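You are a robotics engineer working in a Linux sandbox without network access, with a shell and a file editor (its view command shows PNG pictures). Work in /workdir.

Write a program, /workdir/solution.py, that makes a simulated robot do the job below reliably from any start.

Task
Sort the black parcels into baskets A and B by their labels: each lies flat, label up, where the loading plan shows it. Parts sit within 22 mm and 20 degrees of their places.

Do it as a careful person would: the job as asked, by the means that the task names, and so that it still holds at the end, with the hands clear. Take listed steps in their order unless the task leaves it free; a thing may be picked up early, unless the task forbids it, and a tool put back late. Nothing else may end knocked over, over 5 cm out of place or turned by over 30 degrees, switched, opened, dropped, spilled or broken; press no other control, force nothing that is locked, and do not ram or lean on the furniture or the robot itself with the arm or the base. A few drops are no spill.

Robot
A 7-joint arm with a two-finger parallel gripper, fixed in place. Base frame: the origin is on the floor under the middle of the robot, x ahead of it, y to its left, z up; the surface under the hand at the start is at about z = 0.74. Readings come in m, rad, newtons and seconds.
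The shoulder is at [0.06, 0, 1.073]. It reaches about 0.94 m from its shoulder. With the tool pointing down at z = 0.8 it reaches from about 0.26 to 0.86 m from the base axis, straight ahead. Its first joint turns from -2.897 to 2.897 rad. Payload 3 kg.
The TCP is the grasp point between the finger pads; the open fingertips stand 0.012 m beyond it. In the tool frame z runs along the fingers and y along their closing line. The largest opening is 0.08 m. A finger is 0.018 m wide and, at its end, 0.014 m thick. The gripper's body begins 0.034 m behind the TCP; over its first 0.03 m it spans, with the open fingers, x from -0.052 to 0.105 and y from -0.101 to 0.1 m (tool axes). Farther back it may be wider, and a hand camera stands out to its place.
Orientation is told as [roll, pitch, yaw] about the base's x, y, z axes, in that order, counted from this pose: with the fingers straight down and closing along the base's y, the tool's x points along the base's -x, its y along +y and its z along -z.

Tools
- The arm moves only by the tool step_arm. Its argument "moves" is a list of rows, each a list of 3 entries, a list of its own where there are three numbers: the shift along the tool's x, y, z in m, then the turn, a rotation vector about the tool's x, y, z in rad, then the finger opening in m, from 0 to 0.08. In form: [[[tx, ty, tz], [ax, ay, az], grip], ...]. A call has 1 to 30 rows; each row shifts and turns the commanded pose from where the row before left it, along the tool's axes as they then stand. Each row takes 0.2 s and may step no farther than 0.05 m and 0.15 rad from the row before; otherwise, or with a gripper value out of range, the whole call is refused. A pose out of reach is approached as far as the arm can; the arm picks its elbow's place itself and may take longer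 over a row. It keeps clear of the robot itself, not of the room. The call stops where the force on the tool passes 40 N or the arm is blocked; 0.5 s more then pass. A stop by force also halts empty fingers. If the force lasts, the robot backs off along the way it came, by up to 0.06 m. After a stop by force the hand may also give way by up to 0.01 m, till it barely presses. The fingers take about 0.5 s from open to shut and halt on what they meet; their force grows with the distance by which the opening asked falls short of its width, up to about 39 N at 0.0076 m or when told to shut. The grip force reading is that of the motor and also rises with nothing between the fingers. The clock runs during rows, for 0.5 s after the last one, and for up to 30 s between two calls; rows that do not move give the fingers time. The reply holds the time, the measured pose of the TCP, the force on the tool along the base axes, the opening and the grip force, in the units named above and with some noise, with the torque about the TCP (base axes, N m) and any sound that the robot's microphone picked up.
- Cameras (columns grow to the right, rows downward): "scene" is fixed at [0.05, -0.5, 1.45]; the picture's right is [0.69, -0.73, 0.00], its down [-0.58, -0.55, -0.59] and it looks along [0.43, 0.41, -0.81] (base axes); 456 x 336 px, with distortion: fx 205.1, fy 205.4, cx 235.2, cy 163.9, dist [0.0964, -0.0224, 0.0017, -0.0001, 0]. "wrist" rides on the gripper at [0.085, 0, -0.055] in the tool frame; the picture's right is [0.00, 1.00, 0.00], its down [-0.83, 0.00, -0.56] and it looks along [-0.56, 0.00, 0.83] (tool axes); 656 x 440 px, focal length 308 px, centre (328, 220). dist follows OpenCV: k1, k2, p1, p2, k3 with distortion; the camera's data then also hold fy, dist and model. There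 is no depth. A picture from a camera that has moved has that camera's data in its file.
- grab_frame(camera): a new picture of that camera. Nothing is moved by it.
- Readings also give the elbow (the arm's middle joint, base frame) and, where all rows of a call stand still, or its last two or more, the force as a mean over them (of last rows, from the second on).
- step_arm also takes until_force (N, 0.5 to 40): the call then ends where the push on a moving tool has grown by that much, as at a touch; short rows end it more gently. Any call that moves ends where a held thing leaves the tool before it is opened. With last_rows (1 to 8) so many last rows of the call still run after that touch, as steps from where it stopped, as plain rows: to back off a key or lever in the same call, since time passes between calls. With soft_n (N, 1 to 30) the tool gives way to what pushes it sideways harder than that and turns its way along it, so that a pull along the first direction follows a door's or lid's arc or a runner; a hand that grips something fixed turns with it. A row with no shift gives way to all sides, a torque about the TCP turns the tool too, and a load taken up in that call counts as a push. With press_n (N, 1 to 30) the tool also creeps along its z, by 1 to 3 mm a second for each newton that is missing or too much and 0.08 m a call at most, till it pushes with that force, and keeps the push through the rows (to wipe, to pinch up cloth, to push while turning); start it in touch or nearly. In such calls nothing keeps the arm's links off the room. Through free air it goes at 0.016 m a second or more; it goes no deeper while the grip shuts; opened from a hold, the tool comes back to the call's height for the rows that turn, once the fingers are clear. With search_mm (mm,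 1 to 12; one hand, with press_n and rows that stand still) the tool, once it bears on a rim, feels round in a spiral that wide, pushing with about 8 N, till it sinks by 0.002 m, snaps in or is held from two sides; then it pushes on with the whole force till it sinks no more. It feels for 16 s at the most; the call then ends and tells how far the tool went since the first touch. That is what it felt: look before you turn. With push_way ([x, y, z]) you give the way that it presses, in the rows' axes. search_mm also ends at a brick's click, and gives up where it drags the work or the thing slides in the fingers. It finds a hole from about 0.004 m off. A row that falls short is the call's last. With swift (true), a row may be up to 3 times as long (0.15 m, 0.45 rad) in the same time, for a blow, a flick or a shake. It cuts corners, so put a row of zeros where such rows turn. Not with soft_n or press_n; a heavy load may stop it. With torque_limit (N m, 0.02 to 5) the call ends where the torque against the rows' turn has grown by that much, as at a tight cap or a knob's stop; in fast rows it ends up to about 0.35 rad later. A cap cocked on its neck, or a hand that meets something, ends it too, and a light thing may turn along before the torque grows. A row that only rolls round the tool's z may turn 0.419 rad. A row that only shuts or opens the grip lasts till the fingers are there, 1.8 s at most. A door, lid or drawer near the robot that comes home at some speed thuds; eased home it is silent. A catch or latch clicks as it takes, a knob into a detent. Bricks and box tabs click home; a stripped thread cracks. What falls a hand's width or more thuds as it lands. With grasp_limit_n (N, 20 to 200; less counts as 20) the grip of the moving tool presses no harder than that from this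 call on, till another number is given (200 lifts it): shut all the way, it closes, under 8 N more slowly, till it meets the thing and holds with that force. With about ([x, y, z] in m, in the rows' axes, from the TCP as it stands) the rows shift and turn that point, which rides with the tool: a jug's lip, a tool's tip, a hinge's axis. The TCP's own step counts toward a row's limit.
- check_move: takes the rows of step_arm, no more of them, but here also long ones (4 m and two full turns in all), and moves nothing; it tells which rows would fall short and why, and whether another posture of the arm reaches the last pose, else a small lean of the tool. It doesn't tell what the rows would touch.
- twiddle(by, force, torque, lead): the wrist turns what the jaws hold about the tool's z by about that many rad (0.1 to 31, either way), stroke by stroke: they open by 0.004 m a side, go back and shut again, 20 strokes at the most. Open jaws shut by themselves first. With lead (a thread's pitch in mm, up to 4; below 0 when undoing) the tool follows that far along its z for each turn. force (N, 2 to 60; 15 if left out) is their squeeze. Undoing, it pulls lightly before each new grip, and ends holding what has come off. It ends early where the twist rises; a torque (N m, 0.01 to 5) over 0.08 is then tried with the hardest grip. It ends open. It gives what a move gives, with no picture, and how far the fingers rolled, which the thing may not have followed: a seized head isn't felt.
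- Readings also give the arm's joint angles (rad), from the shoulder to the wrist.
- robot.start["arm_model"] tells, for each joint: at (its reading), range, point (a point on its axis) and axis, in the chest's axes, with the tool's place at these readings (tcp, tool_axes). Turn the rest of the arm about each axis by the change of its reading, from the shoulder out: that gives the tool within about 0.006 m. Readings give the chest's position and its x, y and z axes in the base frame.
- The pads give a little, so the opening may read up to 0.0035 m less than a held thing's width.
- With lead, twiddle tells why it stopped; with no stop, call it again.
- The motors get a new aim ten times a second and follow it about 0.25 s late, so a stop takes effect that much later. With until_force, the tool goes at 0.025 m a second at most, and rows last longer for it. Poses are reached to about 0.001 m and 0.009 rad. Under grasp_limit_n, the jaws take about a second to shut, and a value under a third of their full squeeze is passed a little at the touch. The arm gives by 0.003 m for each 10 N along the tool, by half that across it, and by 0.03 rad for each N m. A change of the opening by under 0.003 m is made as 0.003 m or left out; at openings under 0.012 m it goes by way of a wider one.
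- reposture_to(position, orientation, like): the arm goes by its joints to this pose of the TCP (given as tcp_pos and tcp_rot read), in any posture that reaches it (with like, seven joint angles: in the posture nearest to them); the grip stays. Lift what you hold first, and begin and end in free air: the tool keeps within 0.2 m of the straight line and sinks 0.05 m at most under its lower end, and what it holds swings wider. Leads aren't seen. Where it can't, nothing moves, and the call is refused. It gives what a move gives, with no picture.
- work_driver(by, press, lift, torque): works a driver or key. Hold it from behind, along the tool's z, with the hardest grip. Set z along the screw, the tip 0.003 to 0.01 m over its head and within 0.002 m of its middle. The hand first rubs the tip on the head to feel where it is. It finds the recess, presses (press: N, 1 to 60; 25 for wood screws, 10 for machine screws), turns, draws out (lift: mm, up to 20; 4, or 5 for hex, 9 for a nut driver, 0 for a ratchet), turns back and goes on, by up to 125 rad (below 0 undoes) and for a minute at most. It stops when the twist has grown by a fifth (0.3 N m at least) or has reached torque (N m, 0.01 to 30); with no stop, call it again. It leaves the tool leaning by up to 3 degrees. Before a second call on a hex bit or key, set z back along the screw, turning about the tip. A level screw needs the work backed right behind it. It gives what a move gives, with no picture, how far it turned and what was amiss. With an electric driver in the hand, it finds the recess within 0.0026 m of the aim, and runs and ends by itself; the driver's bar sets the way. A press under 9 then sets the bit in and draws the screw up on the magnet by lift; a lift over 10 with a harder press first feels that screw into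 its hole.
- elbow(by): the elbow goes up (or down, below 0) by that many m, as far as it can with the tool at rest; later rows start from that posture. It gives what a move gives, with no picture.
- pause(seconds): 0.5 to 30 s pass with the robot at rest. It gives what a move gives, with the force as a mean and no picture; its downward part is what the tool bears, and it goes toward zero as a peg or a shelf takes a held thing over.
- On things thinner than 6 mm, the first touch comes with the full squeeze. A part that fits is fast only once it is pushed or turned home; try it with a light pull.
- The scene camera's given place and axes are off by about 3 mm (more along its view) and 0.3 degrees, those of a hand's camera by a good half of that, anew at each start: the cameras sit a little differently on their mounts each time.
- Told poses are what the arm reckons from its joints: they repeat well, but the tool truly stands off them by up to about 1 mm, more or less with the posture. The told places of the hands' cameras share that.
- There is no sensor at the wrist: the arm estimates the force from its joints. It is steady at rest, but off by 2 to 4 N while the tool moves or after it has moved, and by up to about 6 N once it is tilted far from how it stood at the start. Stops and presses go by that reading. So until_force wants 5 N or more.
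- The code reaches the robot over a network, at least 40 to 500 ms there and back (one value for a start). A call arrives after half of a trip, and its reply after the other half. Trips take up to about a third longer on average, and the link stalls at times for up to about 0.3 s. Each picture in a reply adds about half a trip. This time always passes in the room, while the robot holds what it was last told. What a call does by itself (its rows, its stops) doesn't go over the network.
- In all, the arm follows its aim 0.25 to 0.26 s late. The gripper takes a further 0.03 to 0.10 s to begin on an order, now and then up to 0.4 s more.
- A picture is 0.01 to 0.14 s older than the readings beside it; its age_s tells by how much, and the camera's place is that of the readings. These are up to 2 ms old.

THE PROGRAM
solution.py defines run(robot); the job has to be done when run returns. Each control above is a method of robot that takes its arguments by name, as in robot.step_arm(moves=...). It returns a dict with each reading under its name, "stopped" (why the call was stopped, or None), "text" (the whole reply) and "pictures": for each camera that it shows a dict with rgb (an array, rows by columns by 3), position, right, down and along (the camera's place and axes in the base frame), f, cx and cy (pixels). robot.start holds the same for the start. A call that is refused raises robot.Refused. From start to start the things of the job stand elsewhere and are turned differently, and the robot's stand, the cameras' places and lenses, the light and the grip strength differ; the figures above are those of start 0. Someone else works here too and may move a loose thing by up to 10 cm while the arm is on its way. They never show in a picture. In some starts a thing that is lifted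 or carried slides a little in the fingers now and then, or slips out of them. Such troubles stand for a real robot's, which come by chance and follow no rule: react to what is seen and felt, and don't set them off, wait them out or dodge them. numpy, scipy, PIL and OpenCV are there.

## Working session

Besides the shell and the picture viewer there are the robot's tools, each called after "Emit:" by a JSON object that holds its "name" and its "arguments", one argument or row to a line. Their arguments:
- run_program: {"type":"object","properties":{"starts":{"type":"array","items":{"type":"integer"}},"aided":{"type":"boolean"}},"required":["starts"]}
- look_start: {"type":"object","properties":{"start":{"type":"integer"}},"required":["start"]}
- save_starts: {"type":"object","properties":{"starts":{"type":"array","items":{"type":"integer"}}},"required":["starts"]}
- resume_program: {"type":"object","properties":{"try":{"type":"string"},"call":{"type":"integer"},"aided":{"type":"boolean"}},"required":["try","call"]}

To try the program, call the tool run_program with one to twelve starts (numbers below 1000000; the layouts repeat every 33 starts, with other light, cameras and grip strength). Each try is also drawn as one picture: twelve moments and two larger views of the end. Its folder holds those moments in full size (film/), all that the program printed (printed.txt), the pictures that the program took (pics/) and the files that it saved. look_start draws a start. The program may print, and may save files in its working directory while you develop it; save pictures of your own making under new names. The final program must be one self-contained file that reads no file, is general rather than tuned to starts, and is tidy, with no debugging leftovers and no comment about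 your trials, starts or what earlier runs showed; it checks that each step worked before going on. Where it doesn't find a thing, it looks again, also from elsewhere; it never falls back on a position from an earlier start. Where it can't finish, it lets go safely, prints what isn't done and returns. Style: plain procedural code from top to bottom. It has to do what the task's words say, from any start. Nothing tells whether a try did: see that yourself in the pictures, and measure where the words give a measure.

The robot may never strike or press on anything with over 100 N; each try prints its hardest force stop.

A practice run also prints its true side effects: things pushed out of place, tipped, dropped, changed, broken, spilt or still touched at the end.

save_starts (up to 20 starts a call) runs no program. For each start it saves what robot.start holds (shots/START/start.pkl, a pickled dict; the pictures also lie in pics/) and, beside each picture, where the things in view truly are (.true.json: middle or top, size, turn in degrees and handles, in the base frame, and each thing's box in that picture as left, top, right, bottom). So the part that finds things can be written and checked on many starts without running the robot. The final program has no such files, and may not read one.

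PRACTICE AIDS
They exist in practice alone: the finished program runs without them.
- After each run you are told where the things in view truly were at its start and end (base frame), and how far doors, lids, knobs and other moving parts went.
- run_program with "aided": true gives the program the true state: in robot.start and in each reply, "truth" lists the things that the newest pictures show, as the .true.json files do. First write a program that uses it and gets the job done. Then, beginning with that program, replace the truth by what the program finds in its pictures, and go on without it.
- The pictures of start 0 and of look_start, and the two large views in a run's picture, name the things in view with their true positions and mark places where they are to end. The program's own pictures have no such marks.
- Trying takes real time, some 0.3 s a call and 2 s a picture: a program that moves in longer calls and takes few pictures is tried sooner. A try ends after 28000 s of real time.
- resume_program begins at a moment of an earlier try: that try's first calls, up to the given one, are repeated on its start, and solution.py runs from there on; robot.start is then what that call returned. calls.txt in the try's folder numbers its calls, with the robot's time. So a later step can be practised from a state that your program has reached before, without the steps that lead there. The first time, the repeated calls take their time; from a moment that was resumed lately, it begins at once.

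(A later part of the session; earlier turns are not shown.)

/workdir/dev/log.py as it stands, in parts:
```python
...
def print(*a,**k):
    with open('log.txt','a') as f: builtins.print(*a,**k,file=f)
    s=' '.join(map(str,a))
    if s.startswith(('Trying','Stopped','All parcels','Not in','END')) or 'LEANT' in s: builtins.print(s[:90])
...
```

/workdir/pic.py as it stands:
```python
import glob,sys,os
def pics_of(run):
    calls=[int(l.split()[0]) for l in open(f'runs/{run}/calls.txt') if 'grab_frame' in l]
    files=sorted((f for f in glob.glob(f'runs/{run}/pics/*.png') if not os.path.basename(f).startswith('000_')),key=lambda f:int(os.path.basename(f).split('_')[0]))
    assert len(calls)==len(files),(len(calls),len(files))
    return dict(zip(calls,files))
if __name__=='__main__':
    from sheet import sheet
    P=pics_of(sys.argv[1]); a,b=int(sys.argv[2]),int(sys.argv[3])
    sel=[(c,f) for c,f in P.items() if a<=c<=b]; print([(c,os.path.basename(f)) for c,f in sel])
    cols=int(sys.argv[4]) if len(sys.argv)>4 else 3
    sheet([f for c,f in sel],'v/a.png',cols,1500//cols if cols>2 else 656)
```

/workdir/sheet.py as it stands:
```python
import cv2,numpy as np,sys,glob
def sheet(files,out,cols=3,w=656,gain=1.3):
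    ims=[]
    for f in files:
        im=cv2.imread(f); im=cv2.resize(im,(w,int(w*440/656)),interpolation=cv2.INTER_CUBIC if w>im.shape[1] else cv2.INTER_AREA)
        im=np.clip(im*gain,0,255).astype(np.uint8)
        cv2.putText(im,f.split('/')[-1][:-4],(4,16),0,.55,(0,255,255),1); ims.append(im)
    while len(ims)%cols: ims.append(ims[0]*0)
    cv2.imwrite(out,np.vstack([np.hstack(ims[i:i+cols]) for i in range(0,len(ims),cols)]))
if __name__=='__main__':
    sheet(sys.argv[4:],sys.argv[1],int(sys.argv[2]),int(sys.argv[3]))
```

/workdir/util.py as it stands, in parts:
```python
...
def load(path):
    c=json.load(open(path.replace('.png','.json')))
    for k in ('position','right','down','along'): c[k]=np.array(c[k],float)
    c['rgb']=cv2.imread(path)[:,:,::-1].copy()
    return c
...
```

```bash
cd /workdir; python3 - <<'E'
from sheet import sheet
import glob
f=sorted(glob.glob('runs/033_start26/film/*.png'))
sheet([f[i] for i in (0,3,4,5,6,7,8,9,10)],'v/a.png',3,500)
from pic import *
import json
P=pics_of('033_start26')
T={int(l.split()[0]):float(l.split()[1]) for l in open('runs/033_start26/calls.txt')}
for c,f in P.items():
    j=json.load(open(f[:-4]+'.json'))
    print(c,T[c],os.path.basename(f)[:4],[round(x,2) for x in j['position']],[round(x,2) for x in j['along']], end=' | ')
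E
```

```text
1 0.1 001_ [0.4, 0.65, 1.45] [-0.0, -0.46, -0.89] | 4 3.1 004_ [0.47, 0.3, 1.19] [0.03, 0.02, -1.0] | 7 6.7 008_ [0.48, 0.21, 1.05] [0.26, -0.19, -0.95] | 10 10.7 011_ [0.46, 0.28, 1.14] [0.05, 0.05, -1.0] | 13 14.7 015_ [0.39, 0.3, 1.05] [-0.19, 0.27, -0.94] | 16 18.6 018_ [0.51, 0.24, 1.14] [0.4, 0.68, -0.61] | 19 21.0 022_ [0.42, 0.33, 1.14] [0.67, 0.41, -0.61] | 22 25.8 025_ [0.25, 0.6, 1.07] [0.2, 0.35, -0.91] | 25 28.8 029_ [0.2, 0.6, 1.05] [0.49, 0.28, -0.83] | 28 31.8 033_ [0.07, 0.5, 1.07] [0.38, 0.15, -0.91] | 31 35.4 036_ [0.14, 0.54, 1.08] [0.02, 0.07, -1.0] | 34 41.7 040_ [0.72, 0.03, 1.04] [0.53, 0.31, -0.79] | 37 44.6 043_ [0.77, -0.01, 1.03] [0.33, 0.58, -0.75] | 40 47.5 047_ [0.68, -0.11, 1.07] [0.14, 0.39, -0.91] | 43 51.0 050_ [0.65, -0.07, 1.08] [0.29, 0.11, -0.95] | 47 58.4 055_ [0.71, 0.01, 0.87] [0.37, 0.43, -0.83] | 56 71.7 066_ [0.36, 0.3, 0.93] [-0.4, 0.4, -0.82] | 67 87.2 080_ [0.37, 0.34, 1.04] [-0.15, 0.16, -0.98] | 84 113.2 101_ [0.37, 0.34, 1.04] [-0.15, 0.16, -0.98] | 89 121.2 108_ [0.15, 0.55, 0.87] [0.18, -0.53, -0.83] | 99 141.7 120_ [0.35, 0.39, 0.93] [0.4, -0.4, -0.83] | 111 158.5 134_ [0.35, 0.36, 1.04] [0.15, -0.15, -0.98] | 128 184.7 154_ [0.35, 0.36, 1.04] [0.15, -0.14, -0.98] | 134 198.0 161_ [0.35, 0.68, 0.87] [-0.06, -0.55, -0.83] | 149 220.1 178_ [0.38, 0.55, 1.03] [-0.27, 0.27, -0.92] | 152 224.1 181_ [0.31, 0.54, 1.03] [0.19, 0.33, -0.92] | 155 228.4 185_ [0.28, 0.61, 1.03] [0.36, -0.1, -0.93] | 160 240.5 191_ [-0.03, 0.57, 0.87] [0.29, -0.48, -0.83] | 175 261.3 207_ [0.08, 0.48, 1.03] [-0.37, 0.12, -0.92] | 178 265.4 210_ [0.02, 0.44, 1.03] [0.01, 0.38, -0.92] | 181 269.6 214_ [-0.04, 0.49, 1.03] [0.37, 0.08, -0.93] | 184 272.2 217_ [0.08, 0.5, 1.03] [0.38, -0.01, -0.93] | 187 276.3 220_ [0.12, 0.43, 1.03] [0.1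, 0.37, -0.93] | 190 280.3 223_ [0.19, 0.46, 1.03] [-0.32, 0.19, -0.93] | 193 283.7 226_ [0.04, 0.6, 1.03] [-0.37, 0.09, -0.92] | 196 287.7 230_ [-0.02, 0.55, 1.03] [-0.01, 0.38, -0.93] | 199 291.6 233_ [-0.08, 0.6, 1.03] [0.36, 0.11, -0.93] | 202 295.3 236_ [0.26, 0.68, 1.03] [0.37, -0.06, -0.93] | 205 299.3 240_ [0.27, 0.59, 1.02] [0.21, 0.43, -0.88] | 208 303.4 243_ [0.36, 0.63, 1.03] [-0.29, 0.24, -0.92] | 211 306.1 246_ [0.27, 0.69, 0.99] [-0.42, 0.54, -0.73] | 214 309.4 249_ [0.14, 0.66, 0.99] [0.14, 0.68, -0.72] | 217 312.9 252_ [0.04, 0.74, 0.99] [0.6, 0.32, -0.73] | 220 317.4 256_ [0.34, 0.34, 1.04] [0.18, 0.1, -0.98] | 223 321.1 259_ [0.31, 0.38, 1.03] [0.32, -0.2, -0.93] | 226 325.3 262_ [0.31, 0.3, 1.03] [0.27, 0.26, -0.93] | 229 329.4 265_ [0.39, 0.29, 1.03] [-0.18, 0.33, -0.93] | 232 332.6 268_ [0.61, 0.34, 1.03] [-0.13, 0.36, -0.92] | 235 336.8 272_ [0.53, 0.37, 1.03] [0.31, 0.22, -0.92] | 238 341.1 275_ [0.54, 0.44, 1.03] [0.28, -0.24, -0.93] | 241 344.8 278_ [0.52, 0.18, 1.04] [0.16, -0.13, -0.98] | 244 347.2 281_ [0.5, 0.23, 1.03] [0.21, -0.32, -0.93] | 247 351.4 284_ [0.47, 0.16, 1.03] [0.35, 0.12, -0.93] | 250 355.5 288_ [0.53, 0.11, 1.03] [-0.03, 0.38, -0.93] | 253 360.8 291_ [0.66, -0.1, 1.03] [0.11, 0.36, -0.93] | 256 365.0 294_ [0.62, -0.04, 1.03] [0.38, -0.02, -0.93] | 259 369.1 297_ [0.67, 0.02, 1.03] [0.07, -0.37, -0.93] | 262 373.7 300_ [0.74, 0.24, 0.99] [0.52, -0.45, -0.73] | 265 377.2 304_ [0.73, 0.11, 1.01] [0.58, 0.09, -0.81] | 268 380.8 307_ [0.77, 0.0, 0.99] [0.36, 0.59, -0.72] | 271 383.9 310_ [0.78, -0.19, 0.97] [0.53, 0.56, -0.64] | 274 387.6 313_ [0.75, -0.05, 0.99] [0.68, -0.04, -0.73] | 277 391.2 316_ [0.8, 0.09, 0.97] [0.46, -0.62, -0.64] | 283 405.1 323_ [0.32, 0.68, 0.87] [0.09, -0.55, -0.83] | 294 426.5 335_ [0.31, 0.36, 0.93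] [0.4, -0.4, -0.83] | 306 443.1 348_ [0.34, 0.36, 1.04] [0.15, -0.15, -0.98] | 309 445.4 351_ [0.35, 0.36, 1.04] [0.15, -0.15, -0.98] | 312 447.9 354_ [0.32, 0.33, 1.03] [0.3, -0.23, -0.93] | 315 452.1 357_ [0.32, 0.26, 1.03] [0.29, 0.23, -0.93] | 318 456.2 360_ [0.4, 0.24, 1.03] [-0.15, 0.35, -0.92] | 321 458.8 363_ [0.36, 0.33, 1.04] [-0.08, 0.2, -0.98] | 324 461.3 366_ [0.39, 0.29, 1.03] [-0.18, 0.33, -0.93] | 327 465.4 369_ [0.31, 0.3, 1.03] [0.27, 0.26, -0.93] | 330 469.5 373_ [0.31, 0.38, 1.03] [0.31, -0.2, -0.93] | 333 473.0 376_ [0.52, 0.18, 1.04] [0.18, -0.1, -0.98] | 336 475.5 379_ [0.49, 0.23, 1.03] [0.21, -0.32, -0.92] | 339 479.6 382_ [0.47, 0.16, 1.03] [0.35, 0.12, -0.93] | 342 483.8 385_ [0.53, 0.11, 1.03] [-0.02, 0.38, -0.93] | 345 488.8 388_ [0.61, 0.34, 1.03] [-0.13, 0.36, -0.93] | 348 493.0 391_ [0.53, 0.37, 1.03] [0.31, 0.21, -0.93] | 351 497.1 395_ [0.54, 0.44, 1.03] [0.28, -0.24, -0.93] | 354 501.8 398_ [0.08, 0.49, 1.03] [0.38, -0.0, -0.93] | 357 505.9 401_ [0.12, 0.43, 1.03] [0.11, 0.37, -0.92] | 360 509.9 404_ [0.19, 0.46, 1.03] [-0.33, 0.19, -0.92] | 363 513.2 407_ [0.36, 0.63, 1.03] [-0.29, 0.24, -0.93] | 366 517.2 410_ [0.27, 0.59, 1.02] [0.21, 0.44, -0.87] | 369 521.2 413_ [0.26, 0.68, 1.03] [0.36, -0.07, -0.93] | 372 527.4 417_ [0.66, 0.02, 1.03] [0.07, -0.37, -0.93] | 375 531.5 420_ [0.62, -0.04, 1.03] [0.38, -0.02, -0.93] | 378 535.6 423_ [0.66, -0.1, 1.03] [0.12, 0.36, -0.93] | 382 544.6 427_ [-0.08, 0.6, 1.03] [0.36, 0.11, -0.93] | 385 548.7 430_ [-0.02, 0.55, 1.03] [-0.02, 0.38, -0.92] | 388 552.5 433_ [0.04, 0.6, 1.03] [-0.37, 0.08, -0.92] | 392 560.7 438_ [0.77, 0.0, 0.99] [0.35, 0.58, -0.73] | 395 564.2 441_ [0.73, 0.12, 1.01] [0.58, 0.09, -0.81] | 398 567.7 444_ [0.74, 0.24, 0.99] [0.52, -0.45, -0.73] | 401 574.3 447_ [0.04, 0.74,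 0.99] [0.6, 0.32, -0.73] | 404 577.7 450_ [0.14, 0.66, 0.99] [0.14, 0.67, -0.73] | 407 581.1 453_ [0.27, 0.69, 0.99] [-0.42, 0.54, -0.73] | 412 590.2 459_ [0.78, -0.19, 0.97] [0.53, 0.56, -0.64] | 415 593.9 462_ [0.75, -0.05, 0.99] [0.68, -0.04, -0.73] | 418 597.5 465_ [0.8, 0.09, 0.97] [0.46, -0.61, -0.64] | 432 619.4 479_ [0.35, 0.36, 1.04] [0.15, -0.15, -0.98] | 435 621.6 483_ [0.35, 0.36, 1.04] [0.14, -0.15, -0.98] | 440 630.2 488_ [0.32, 0.33, 1.03] [0.3, -0.22, -0.93] | 443 634.5 491_ [0.32, 0.25, 1.03] [0.3, 0.24, -0.93] | 446 638.6 494_ [0.39, 0.23, 1.03] [-0.15, 0.34, -0.93] | 449 641.1 497_ [0.36, 0.33, 1.04] [-0.08, 0.2, -0.98] | 452 643.5 500_ [0.39, 0.29, 1.03] [-0.19, 0.33, -0.92] | 455 647.6 503_ [0.31, 0.3, 1.03] [0.27, 0.26, -0.93] | 458 651.8 506_ [0.3, 0.38, 1.03] [0.33, -0.19, -0.93] | 461 655.3 510_ [0.52, 0.18, 1.04] [0.18, -0.11, -0.98] | 464 657.8 513_ [0.49, 0.23, 1.03] [0.21, -0.31, -0.93] | 467 661.9 516_ [0.47, 0.16, 1.03] [0.35, 0.12, -0.93] | 470 666.1 519_ [0.53, 0.11, 1.03] [-0.02, 0.37, -0.93] | 473 671.1 522_ [0.6, 0.34, 1.03] [-0.13, 0.36, -0.92] | 476 675.2 525_ [0.53, 0.37, 1.03] [0.31, 0.22, -0.93] | 479 679.5 528_ [0.54, 0.44, 1.03] [0.28, -0.25, -0.93] | 482 684.2 531_ [0.08, 0.49, 1.03] [0.38, -0.01, -0.92] | 485 688.3 534_ [0.12, 0.43, 1.03] [0.1, 0.37, -0.92] | 488 692.2 538_ [0.19, 0.46, 1.03] [-0.33, 0.19, -0.92] | 491 695.7 541_ [0.36, 0.63, 1.03] [-0.29, 0.24, -0.93] | 494 699.6 544_ [0.28, 0.59, 1.02] [0.21, 0.44, -0.87] | 497 703.6 547_ [0.26, 0.68, 1.03] [0.37, -0.07, -0.93] | 501 710.6 551_ [0.67, 0.02, 1.03] [0.07, -0.37, -0.92] | 504 714.7 554_ [0.62, -0.04, 1.03] [0.38, -0.02, -0.93] | 507 718.8 557_ [0.66, -0.1, 1.03] [0.12, 0.36, -0.93] | 511 728.1 561_ [-0.08, 0.59, 1.03] [0.36, 0.12, -0.92] | 514 732.2 565_ [-0.02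, 0.55, 1.03] [-0.02, 0.38, -0.93] | 517 736.1 568_ [0.04, 0.6, 1.03] [-0.37, 0.09, -0.92] | 520 743.3 571_ [0.77, 0.0, 0.99] [0.35, 0.59, -0.73] | 523 746.8 574_ [0.73, 0.11, 1.01] [0.58, 0.09, -0.81] | 526 750.3 577_ [0.74, 0.24, 0.99] [0.52, -0.45, -0.73] | 530 757.8 581_ [0.04, 0.74, 0.99] [0.6, 0.32, -0.73] | 533 761.2 584_ [0.14, 0.66, 0.99] [0.14, 0.67, -0.73] | 536 764.7 587_ [0.27, 0.69, 0.99] [-0.42, 0.54, -0.73] | 541 773.8 593_ [0.78, -0.19, 0.97] [0.53, 0.56, -0.64] | 544 777.4 596_ [0.75, -0.05, 0.99] [0.68, -0.04, -0.73] | 547 781.0 599_ [0.8, 0.09, 0.97] [0.46, -0.62, -0.64] | 552 789.0 604_ [0.23, 0.71, 0.87] [0.54, 0.13, -0.83] | 561 801.1 613_ [0.35, 0.39, 0.93] [0.4, -0.4, -0.83] | 573 817.4 626_ [0.35, 0.36, 1.04] [0.15, -0.15, -0.98] | 576 819.8 629_ [0.35, 0.36, 1.04] [0.15, -0.15, -0.98] | 579 822.5 632_ [0.36, 0.37, 1.03] [0.3, -0.22, -0.93] | 582 827.0 635_ [0.36, 0.29, 1.03] [0.29, 0.24, -0.93] | 585 831.1 638_ [0.43, 0.27, 1.03] [-0.16, 0.34, -0.93] | 589 837.1 642_ [0.19, 0.64, 0.94] [-0.25, -0.32, -0.91] | 606 864.6 660_ [0.14, 0.56, 1.02] [-0.1, -0.13, -0.99] | 609 868.9 663_ [0.2, 0.53, 1.03] [-0.33, 0.19, -0.93] | 612 872.9 666_ [0.13, 0.5, 1.03] [0.09, 0.37, -0.93] | 615 876.8 669_ [0.08, 0.56, 1.03] [0.37, 0.0, -0.93] | 619 882.0 673_ [0.11, 0.52, 0.96] [0.25, 0.32, -0.91] | 637 913.7 692_ [0.39, 0.67, 0.99] [-0.15, -0.06, -0.99] | 642 922.9 697_ [0.43, 0.62, 1.03] [-0.27, 0.27, -0.92] | 645 926.9 700_ [0.34, 0.59, 1.02] [0.25, 0.43, -0.87] | 648 930.8 703_ [0.33, 0.68, 1.03] [0.36, -0.1, -0.93] | 653 938.6 708_ [0.14, 0.37, 0.89] [-0.17, 0.23, -0.96] | 671 962.0 727_ [0.09, 0.51, 0.99] [-0.15, 0.07, -0.99] | 674 964.2 730_ [0.15, 0.48, 1.03] [-0.34, 0.16, -0.92] | 677 968.2 733_ [0.08, 0.45, 1.03] [0.07, 0.37, -0.93] | 680 972.2 736_ [0.03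, 0.5, 1.03] [0.37, 0.03, -0.93] | 684 975.4 740_ [0.01, 0.54, 0.87] [0.51, -0.22, -0.83] | 694 990.2 750_ [0.52, 0.22, 0.93] [0.4, -0.4, -0.83] | 705 1006.0 762_ [0.52, 0.19, 1.04] [0.14, -0.15, -0.98] | 708 1008.0 765_ [0.52, 0.19, 1.04] [0.14, -0.15, -0.98] | 711 1010.6 768_ [0.55, 0.21, 1.03] [0.19, -0.32, -0.93] | 714 1014.7 771_ [0.52, 0.14, 1.03] [0.37, 0.1, -0.92] | 717 1018.9 774_ [0.58, 0.1, 1.03] [-0.01, 0.38, -0.93] | 734 1049.9 791_ [0.52, 0.18, 1.04] [0.15, -0.15, -0.98] | 737 1051.9 794_ [0.52, 0.19, 1.04] [0.15, -0.15, -0.98] | 740 1054.3 797_ [0.6, 0.26, 1.03] [0.2, -0.32, -0.93] | 743 1058.4 801_ [0.57, 0.19, 1.03] [0.36, 0.12, -0.93] | 746 1062.6 804_ [0.64, 0.15, 1.03] [-0.02, 0.37, -0.93] | 751 1069.4 809_ [0.31, 0.64, 0.87] [0.52, 0.21, -0.83] | 761 1083.6 819_ [0.52, 0.22, 0.93] [0.4, -0.39, -0.83] | 773 1100.9 831_ [0.52, 0.19, 1.04] [0.15, -0.15, -0.98] | 776 1103.0 834_ [0.52, 0.19, 1.04] [0.14, -0.15, -0.98] | 779 1105.5 837_ [0.55, 0.21, 1.03] [0.19, -0.33, -0.92] | 782 1109.6 840_ [0.52, 0.14, 1.03] [0.36, 0.1, -0.93] | 785 1113.9 843_ [0.58, 0.1, 1.03] [-0.01, 0.38, -0.93] | 798 1136.2 857_ [0.52, 0.19, 1.04] [0.15, -0.15, -0.98] | 801 1138.3 860_ [0.52, 0.19, 1.04] [0.15, -0.15, -0.98] | 804 1140.9 863_ [0.55, 0.22, 1.03] [0.19, -0.32, -0.93] | 807 1145.0 866_ [0.53, 0.15, 1.03] [0.36, 0.1, -0.93] | 810 1149.1 869_ [0.59, 0.1, 1.03] [-0.0, 0.38, -0.93] | 814 1155.9 873_ [0.65, 0.11, 0.94] [0.38, -0.15, -0.91] | 832 1182.6 892_ [0.09, 0.51, 0.99] [-0.02, 0.16, -0.99] | 835 1186.3 895_ [0.14, 0.48, 1.03] [-0.34, 0.16, -0.93] | 838 1190.2 898_ [0.08, 0.45, 1.03] [0.06, 0.37, -0.93] | 841 1194.2 901_ [0.02, 0.5, 1.03] [0.38, 0.04, -0.92] | 845 1203.2 905_ [0.13, 0.52, 0.94] [-0.41, -0.06, -0.91] | 862 1229.4 922_ [0.09, 0.51, 1.01] [-0.14, -0.09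, -0.99] | 865 1233.3 925_ [0.14, 0.48, 1.03] [-0.34, 0.16, -0.93] | 868 1237.2 928_ [0.08, 0.44, 1.03] [0.06, 0.38, -0.92] | 871 1241.2 932_ [0.02, 0.5, 1.03] [0.38, 0.03, -0.93] | 878 1252.4 939_ [0.12, 0.53, 0.96] [-0.33, -0.25, -0.91] | 896 1276.7 957_ [0.09, 0.51, 1.01] [-0.06, -0.15, -0.99] | 899 1281.3 960_ [0.15, 0.48, 1.03] [-0.35, 0.15, -0.92] | 904 1289.4 965_ [0.08, 0.45, 1.03] [0.07, 0.38, -0.92] | 907 1293.5 968_ [0.03, 0.5, 1.03] [0.38, 0.03, -0.93] | 911 1298.7 972_ [0.07, 0.46, 0.96] [0.16, 0.37, -0.91] | 931 1333.0 993_ [0.09, 0.51, 0.99] [0.13, 0.09, -0.99] | 934 1335.8 996_ [0.03, 0.5, 1.03] [0.37, 0.04, -0.93] | 937 1339.8 999_ [0.08, 0.45, 1.03] [0.06, 0.37, -0.93] | 940 1343.9 1002 [0.15, 0.48, 1.03] [-0.34, 0.15, -0.93] | 946 1355.7 1008 [0.88, 0.08, 0.89] [-0.08, -0.27, -0.96] | 951 1359.3 1013 [0.88, 0.07, 0.89] [-0.08, -0.27, -0.96] | 969 1382.0 1032 [0.82, 0.1, 0.99] [-0.05, -0.15, -0.99] | 972 1385.4 1035 [0.78, 0.19, 1.02] [0.18, -0.45, -0.87] | 975 1389.4 1038 [0.72, 0.09, 1.02] [0.48, 0.06, -0.87] | 978 1393.6 1041 [0.8, 0.01, 1.02] [0.07, 0.48, -0.87] | 982 1401.6 1045 [0.84, 0.18, 0.87] [-0.16, -0.54, -0.82] | 992 1419.1 1055 [0.4, 0.34, 0.93] [-0.4, 0.4, -0.83] | 1004 1435.7 1067 [0.37, 0.34, 1.04] [-0.15, 0.15, -0.98] | 1007 1438.0 1070 [0.37, 0.34, 1.04] [-0.15, 0.15, -0.98] | 1010 1440.7 1073 [0.38, 0.35, 1.03] [-0.22, 0.31, -0.93] | 1013 1444.9 1076 [0.3, 0.35, 1.03] [0.24, 0.29, -0.93] | 1016 1449.0 1080 [0.29, 0.43, 1.03] [0.34, -0.16, -0.93] | 1033 1479.4 1097 [0.37, 0.34, 1.04] [-0.15, 0.15, -0.98] | 1036 1481.7 1100 [0.37, 0.34, 1.04] [-0.15, 0.15, -0.98] | 1039 1484.4 1103 [0.43, 0.4, 1.03] [-0.21, 0.31, -0.93] | 1042 1488.7 1106 [0.35, 0.4, 1.03] [0.25, 0.28, -0.93] | 1045 1492.8 1109 [0.34, 0.48, 1.03] [0.33, -0.17, -0.93] |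 1050 1502.9 1114 [0.16, 0.56, 0.87] [-0.45, -0.32, -0.83] | 1059 1515.7 1123 [0.4, 0.34, 0.93] [-0.39, 0.39, -0.83] | 1070 1531.7 1135 [0.37, 0.34, 1.04] [-0.15, 0.15, -0.98] | 1073 1534.0 1138 [0.37, 0.34, 1.04] [-0.15, 0.16, -0.98] | 1076 1536.7 1141 [0.38, 0.35, 1.03] [-0.22, 0.31, -0.93] | 1079 1540.9 1144 [0.3, 0.35, 1.03] [0.24, 0.29, -0.93] | 1082 1545.0 1147 [0.29, 0.43, 1.03] [0.34, -0.16, -0.93] | 1095 1568.1 1160 [0.37, 0.34, 1.04] [-0.15, 0.15, -0.98] | 1098 1570.4 1163 [0.37, 0.34, 1.04] [-0.16, 0.15, -0.98] | 1101 1573.1 1166 [0.38, 0.35, 1.03] [-0.21, 0.31, -0.93] | 1104 1577.3 1169 [0.31, 0.36, 1.03] [0.24, 0.29, -0.92] | 1107 1581.4 1172 [0.29, 0.43, 1.03] [0.34, -0.17, -0.93] | 1111 1589.4 1176 [0.8, -0.16, 0.87] [-0.52, 0.21, -0.83] | 1121 1604.0 1186 [0.36, 0.3, 0.93] [-0.4, 0.4, -0.83] | 1132 1620.0 1198 [0.37, 0.34, 1.04] [-0.15, 0.15, -0.98] | 1135 1622.3 1201 [0.37, 0.34, 1.04] [-0.15, 0.15, -0.98] | 1138 1625.0 1204 [0.34, 0.31, 1.03] [-0.22, 0.31, -0.92] | 1141 1629.2 1207 [0.26, 0.31, 1.03] [0.24, 0.29, -0.93] | 1144 1633.8 1210 [0.25, 0.39, 1.03] [0.34, -0.16, -0.93] | 1149 1646.3 1215 [0.62, -0.12, 0.89] [-0.15, 0.55, -0.82] | 1159 1661.2 1225 [0.63, -0.06, 0.99] [-0.04, 0.15, -0.99] | 1162 1664.2 1228 [0.61, -0.12, 1.03] [0.13, 0.36, -0.92] | 1165 1668.2 1231 [0.57, -0.06, 1.03] [0.38, -0.04, -0.93] | 1168 1672.3 1234 [0.62, -0.0, 1.03] [0.06, -0.37, -0.93] | 1172 1676.1 1238 [0.68, 0.0, 0.87] [-0.37, -0.43, -0.83] | 1181 1689.6 1247 [0.49, 0.18, 0.93] [0.4, -0.39, -0.83] | 1193 1705.8 1260 [0.52, 0.19, 1.04] [0.15, -0.14, -0.98] | 1196 1707.8 1263 [0.52, 0.19, 1.04] [0.14, -0.14, -0.98] | 1199 1710.2 1266 [0.52, 0.18, 1.03] [0.18, -0.34, -0.92] | 1202 1714.3 1269 [0.49, 0.11, 1.03] [0.36, 0.09, -0.93] | 1205 1718.5 1272 [0.54, 0.06, 1.03]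 [0.01, 0.38, -0.93] | 1209 1723.5 1276 [0.36, 0.33, 1.04] [0.01, 0.21, -0.98] | 1212 1726.5 1279 [0.39, 0.29, 1.03] [-0.19, 0.33, -0.92] | 1215 1730.7 1282 [0.31, 0.3, 1.03] [0.27, 0.26, -0.93] | 1218 1735.1 1285 [0.3, 0.38, 1.03] [0.32, -0.19, -0.93] | 1221 1739.0 1288 [0.52, 0.18, 1.04] [0.18, -0.11, -0.98] | 1224 1741.5 1291 [0.5, 0.23, 1.03] [0.21, -0.31, -0.93] | 1227 1745.6 1294 [0.47, 0.15, 1.03] [0.36, 0.12, -0.93] | 1230 1749.7 1297 [0.53, 0.11, 1.03] [-0.02, 0.38, -0.93] | 1233 1753.6 1300 [0.76, -0.13, 1.03] [0.12, 0.36, -0.93] | 1236 1757.7 1303 [0.69, -0.06, 1.02] [0.49, -0.04, -0.87] | 1239 1761.7 1306 [0.77, -0.01, 1.03] [0.06, -0.37, -0.93] | 1242 1767.4 1309 [0.2, 0.52, 1.03] [0.37, -0.08, -0.93] | 1245 1771.5 1312 [0.24, 0.45, 1.03] [0.17, 0.34, -0.92] | 1248 1775.7 1315 [0.31, 0.47, 1.03] [-0.28, 0.25, -0.92] | 1253 1783.8 1321 [0.84, -0.13, 0.87] [-0.38, 0.41, -0.83] | 1262 1795.9 1330 [0.57, 0.17, 0.93] [-0.4, 0.4, -0.82] | 1274 1812.4 1342 [0.54, 0.16, 1.04] [-0.15, 0.16, -0.98] | 1277 1814.9 1345 [0.54, 0.16, 1.04] [-0.16, 0.15, -0.98] | 1280 1818.4 1348 [0.52, 0.17, 1.03] [-0.05, 0.37, -0.93] | 1283 1822.8 1351 [0.46, 0.2, 1.03] [0.34, 0.15, -0.93] | 1286 1827.1 1354 [0.48, 0.28, 1.03] [0.23, -0.29, -0.93] | 1299 1850.8 1367 [0.54, 0.16, 1.04] [-0.15, 0.15, -0.98] | 1302 1853.2 1370 [0.54, 0.16, 1.04] [-0.16, 0.15, -0.98] | 1305 1856.8 1373 [0.53, 0.17, 1.03] [-0.06, 0.37, -0.93] | 1308 1861.2 1376 [0.46, 0.21, 1.03] [0.34, 0.16, -0.93] | 1311 1865.4 1379 [0.48, 0.28, 1.03] [0.23, -0.3, -0.93] | 1316 1871.3 1384 [0.19, 0.57, 0.87] [0.42, -0.36, -0.83] | 1334 1893.9 1403 [0.21, 0.56, 0.99] [0.15, -0.03, -0.99] | 1337 1896.0 1406 [0.15, 0.57, 1.03] [0.38, -0.04, -0.93] | 1340 1900.2 1409 [0.19, 0.5, 1.03] [0.12, 0.36, -0.92] | 1343 1904.2 1412 [0.26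, 0.53, 1.03] [-0.31, 0.22, -0.93] | 1347 1908.5 1416 [0.2, 0.48, 0.87] [0.11, 0.55, -0.83] | 1362 1929.4 1431 [0.16, 0.46, 1.01] [0.59, -0.03, -0.81] | 1365 1931.8 1434 [0.14, 0.43, 0.99] [0.68, 0.09, -0.73] | 1368 1934.7 1437 [0.17, 0.49, 1.01] [0.56, -0.17, -0.81] | 1371 1937.4 1440 [0.15, 0.57, 1.03] [0.37, -0.04, -0.93] | 1374 1941.6 1443 [0.19, 0.5, 1.03] [0.13, 0.36, -0.92] | 1377 1945.6 1446 [0.26, 0.53, 1.03] [-0.31, 0.21, -0.93] | 1381 1950.5 1450 [0.28, 0.53, 0.9] [0.0, -0.01, -1.0] | 1399 1973.8 1468 [0.23, 0.58, 0.99] [0.0, 0.16, -0.99] | 1402 1977.1 1472 [0.28, 0.54, 1.03] [-0.31, 0.23, -0.92] | 1405 1981.0 1475 [0.21, 0.52, 1.03] [0.14, 0.36, -0.92] | 1408 1985.0 1478 [0.17, 0.59, 1.03] [0.37, -0.05, -0.93] | 1413 1996.9 1483 [0.23, 0.67, 0.87] [0.01, -0.56, -0.83] | 1422 2011.2 1492 [0.54, 0.13, 0.93] [-0.4, 0.4, -0.83] | 1433 2026.6 1503 [0.54, 0.16, 1.04] [-0.15, 0.15, -0.98] | 1436 2029.2 1506 [0.54, 0.16, 1.04] [-0.15, 0.15, -0.98] | 1439 2032.9 1509 [0.49, 0.13, 1.03] [-0.05, 0.38, -0.92] | 1442 2037.3 1512 [0.42, 0.17, 1.03] [0.35, 0.14, -0.93] | 1445 2041.6 1515 [0.44, 0.24, 1.03] [0.22, -0.3, -0.93] | 1448 2045.0 1518 [0.35, 0.36, 1.04] [0.12, -0.17, -0.98] | 1451 2048.2 1521 [0.3, 0.38, 1.03] [0.32, -0.19, -0.93] | 1454 2052.7 1524 [0.31, 0.3, 1.03] [0.26, 0.26, -0.93] | 1457 2057.1 1527 [0.39, 0.29, 1.03] [-0.19, 0.33, -0.93] | 1460 2060.5 1530 [0.54, 0.16, 1.04] [-0.1, 0.19, -0.98] | 1463 2063.4 1533 [0.53, 0.11, 1.03] [-0.02, 0.38, -0.93] | 1466 2067.8 1536 [0.47, 0.15, 1.03] [0.35, 0.12, -0.93] | 1469 2072.0 1539 [0.5, 0.23, 1.03] [0.2, -0.31, -0.93] | 1474 2078.4 1544 [0.48, 0.28, 1.19] [0.03, 0.02, -1.0] | 
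```

View /workdir/v/a.png

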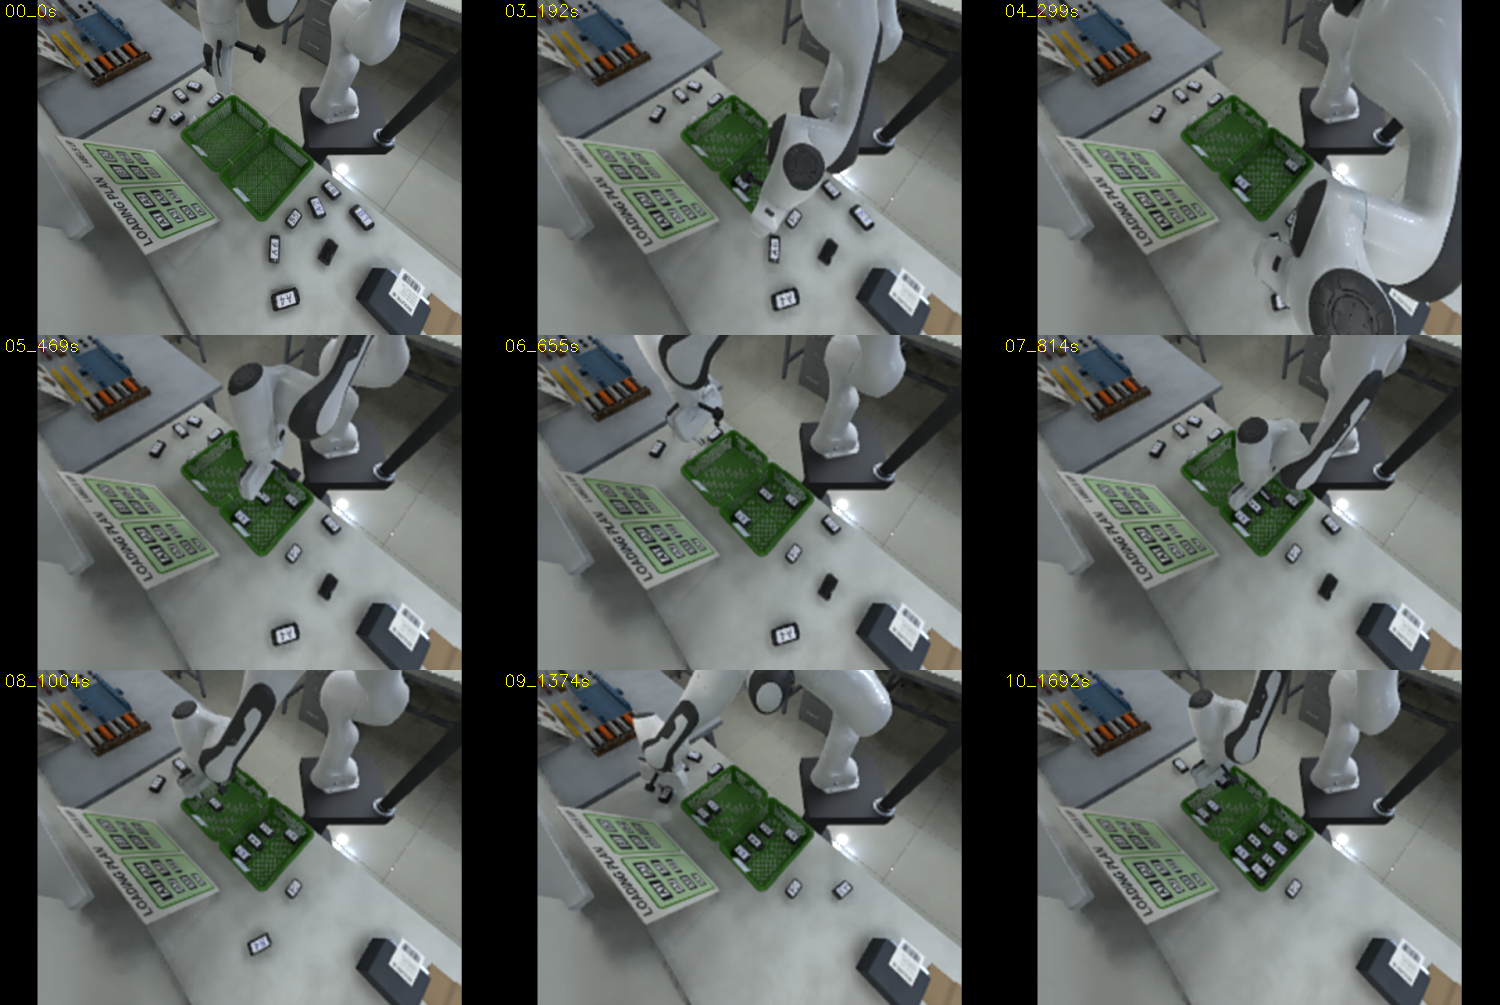

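```bash
cd /workdir; sed -n 155,178p runs/033_start26/calls.txt; python3 pic.py 033_start26 149 187 3
```

```text
155 228.4 s grab_frame
156 229.1 s check_move
157 229.3 s check_move
158 235.9 s step_arm
159 240.4 s step_arm
160 240.5 s grab_frame
161 241.8 s step_arm
162 241.9 s check_move
163 243.3 s step_arm
164 245.6 s step_arm
165 247.2 s step_arm
166 248.6 s step_arm
167 248.8 s check_move
168 250.3 s step_arm
169 251.2 s step_arm
170 252.4 s step_arm
171 254.4 s step_arm
172 255.7 s reposture_to
173 256.0 s check_move
174 261.2 s step_arm
175 261.3 s grab_frame
176 261.9 s check_move
177 265.3 s step_arm
178 265.4 s grab_frame
[(149, '178_wrist.png'), (152, '181_wrist.png'), (155, '185_wrist.png'), (160, '191_wrist.png'), (175, '207_wrist.png'), (178, '210_wrist.png'), (181, '214_wrist.png'), (184, '217_wrist.png'), (187, '220_wrist.png')]
```

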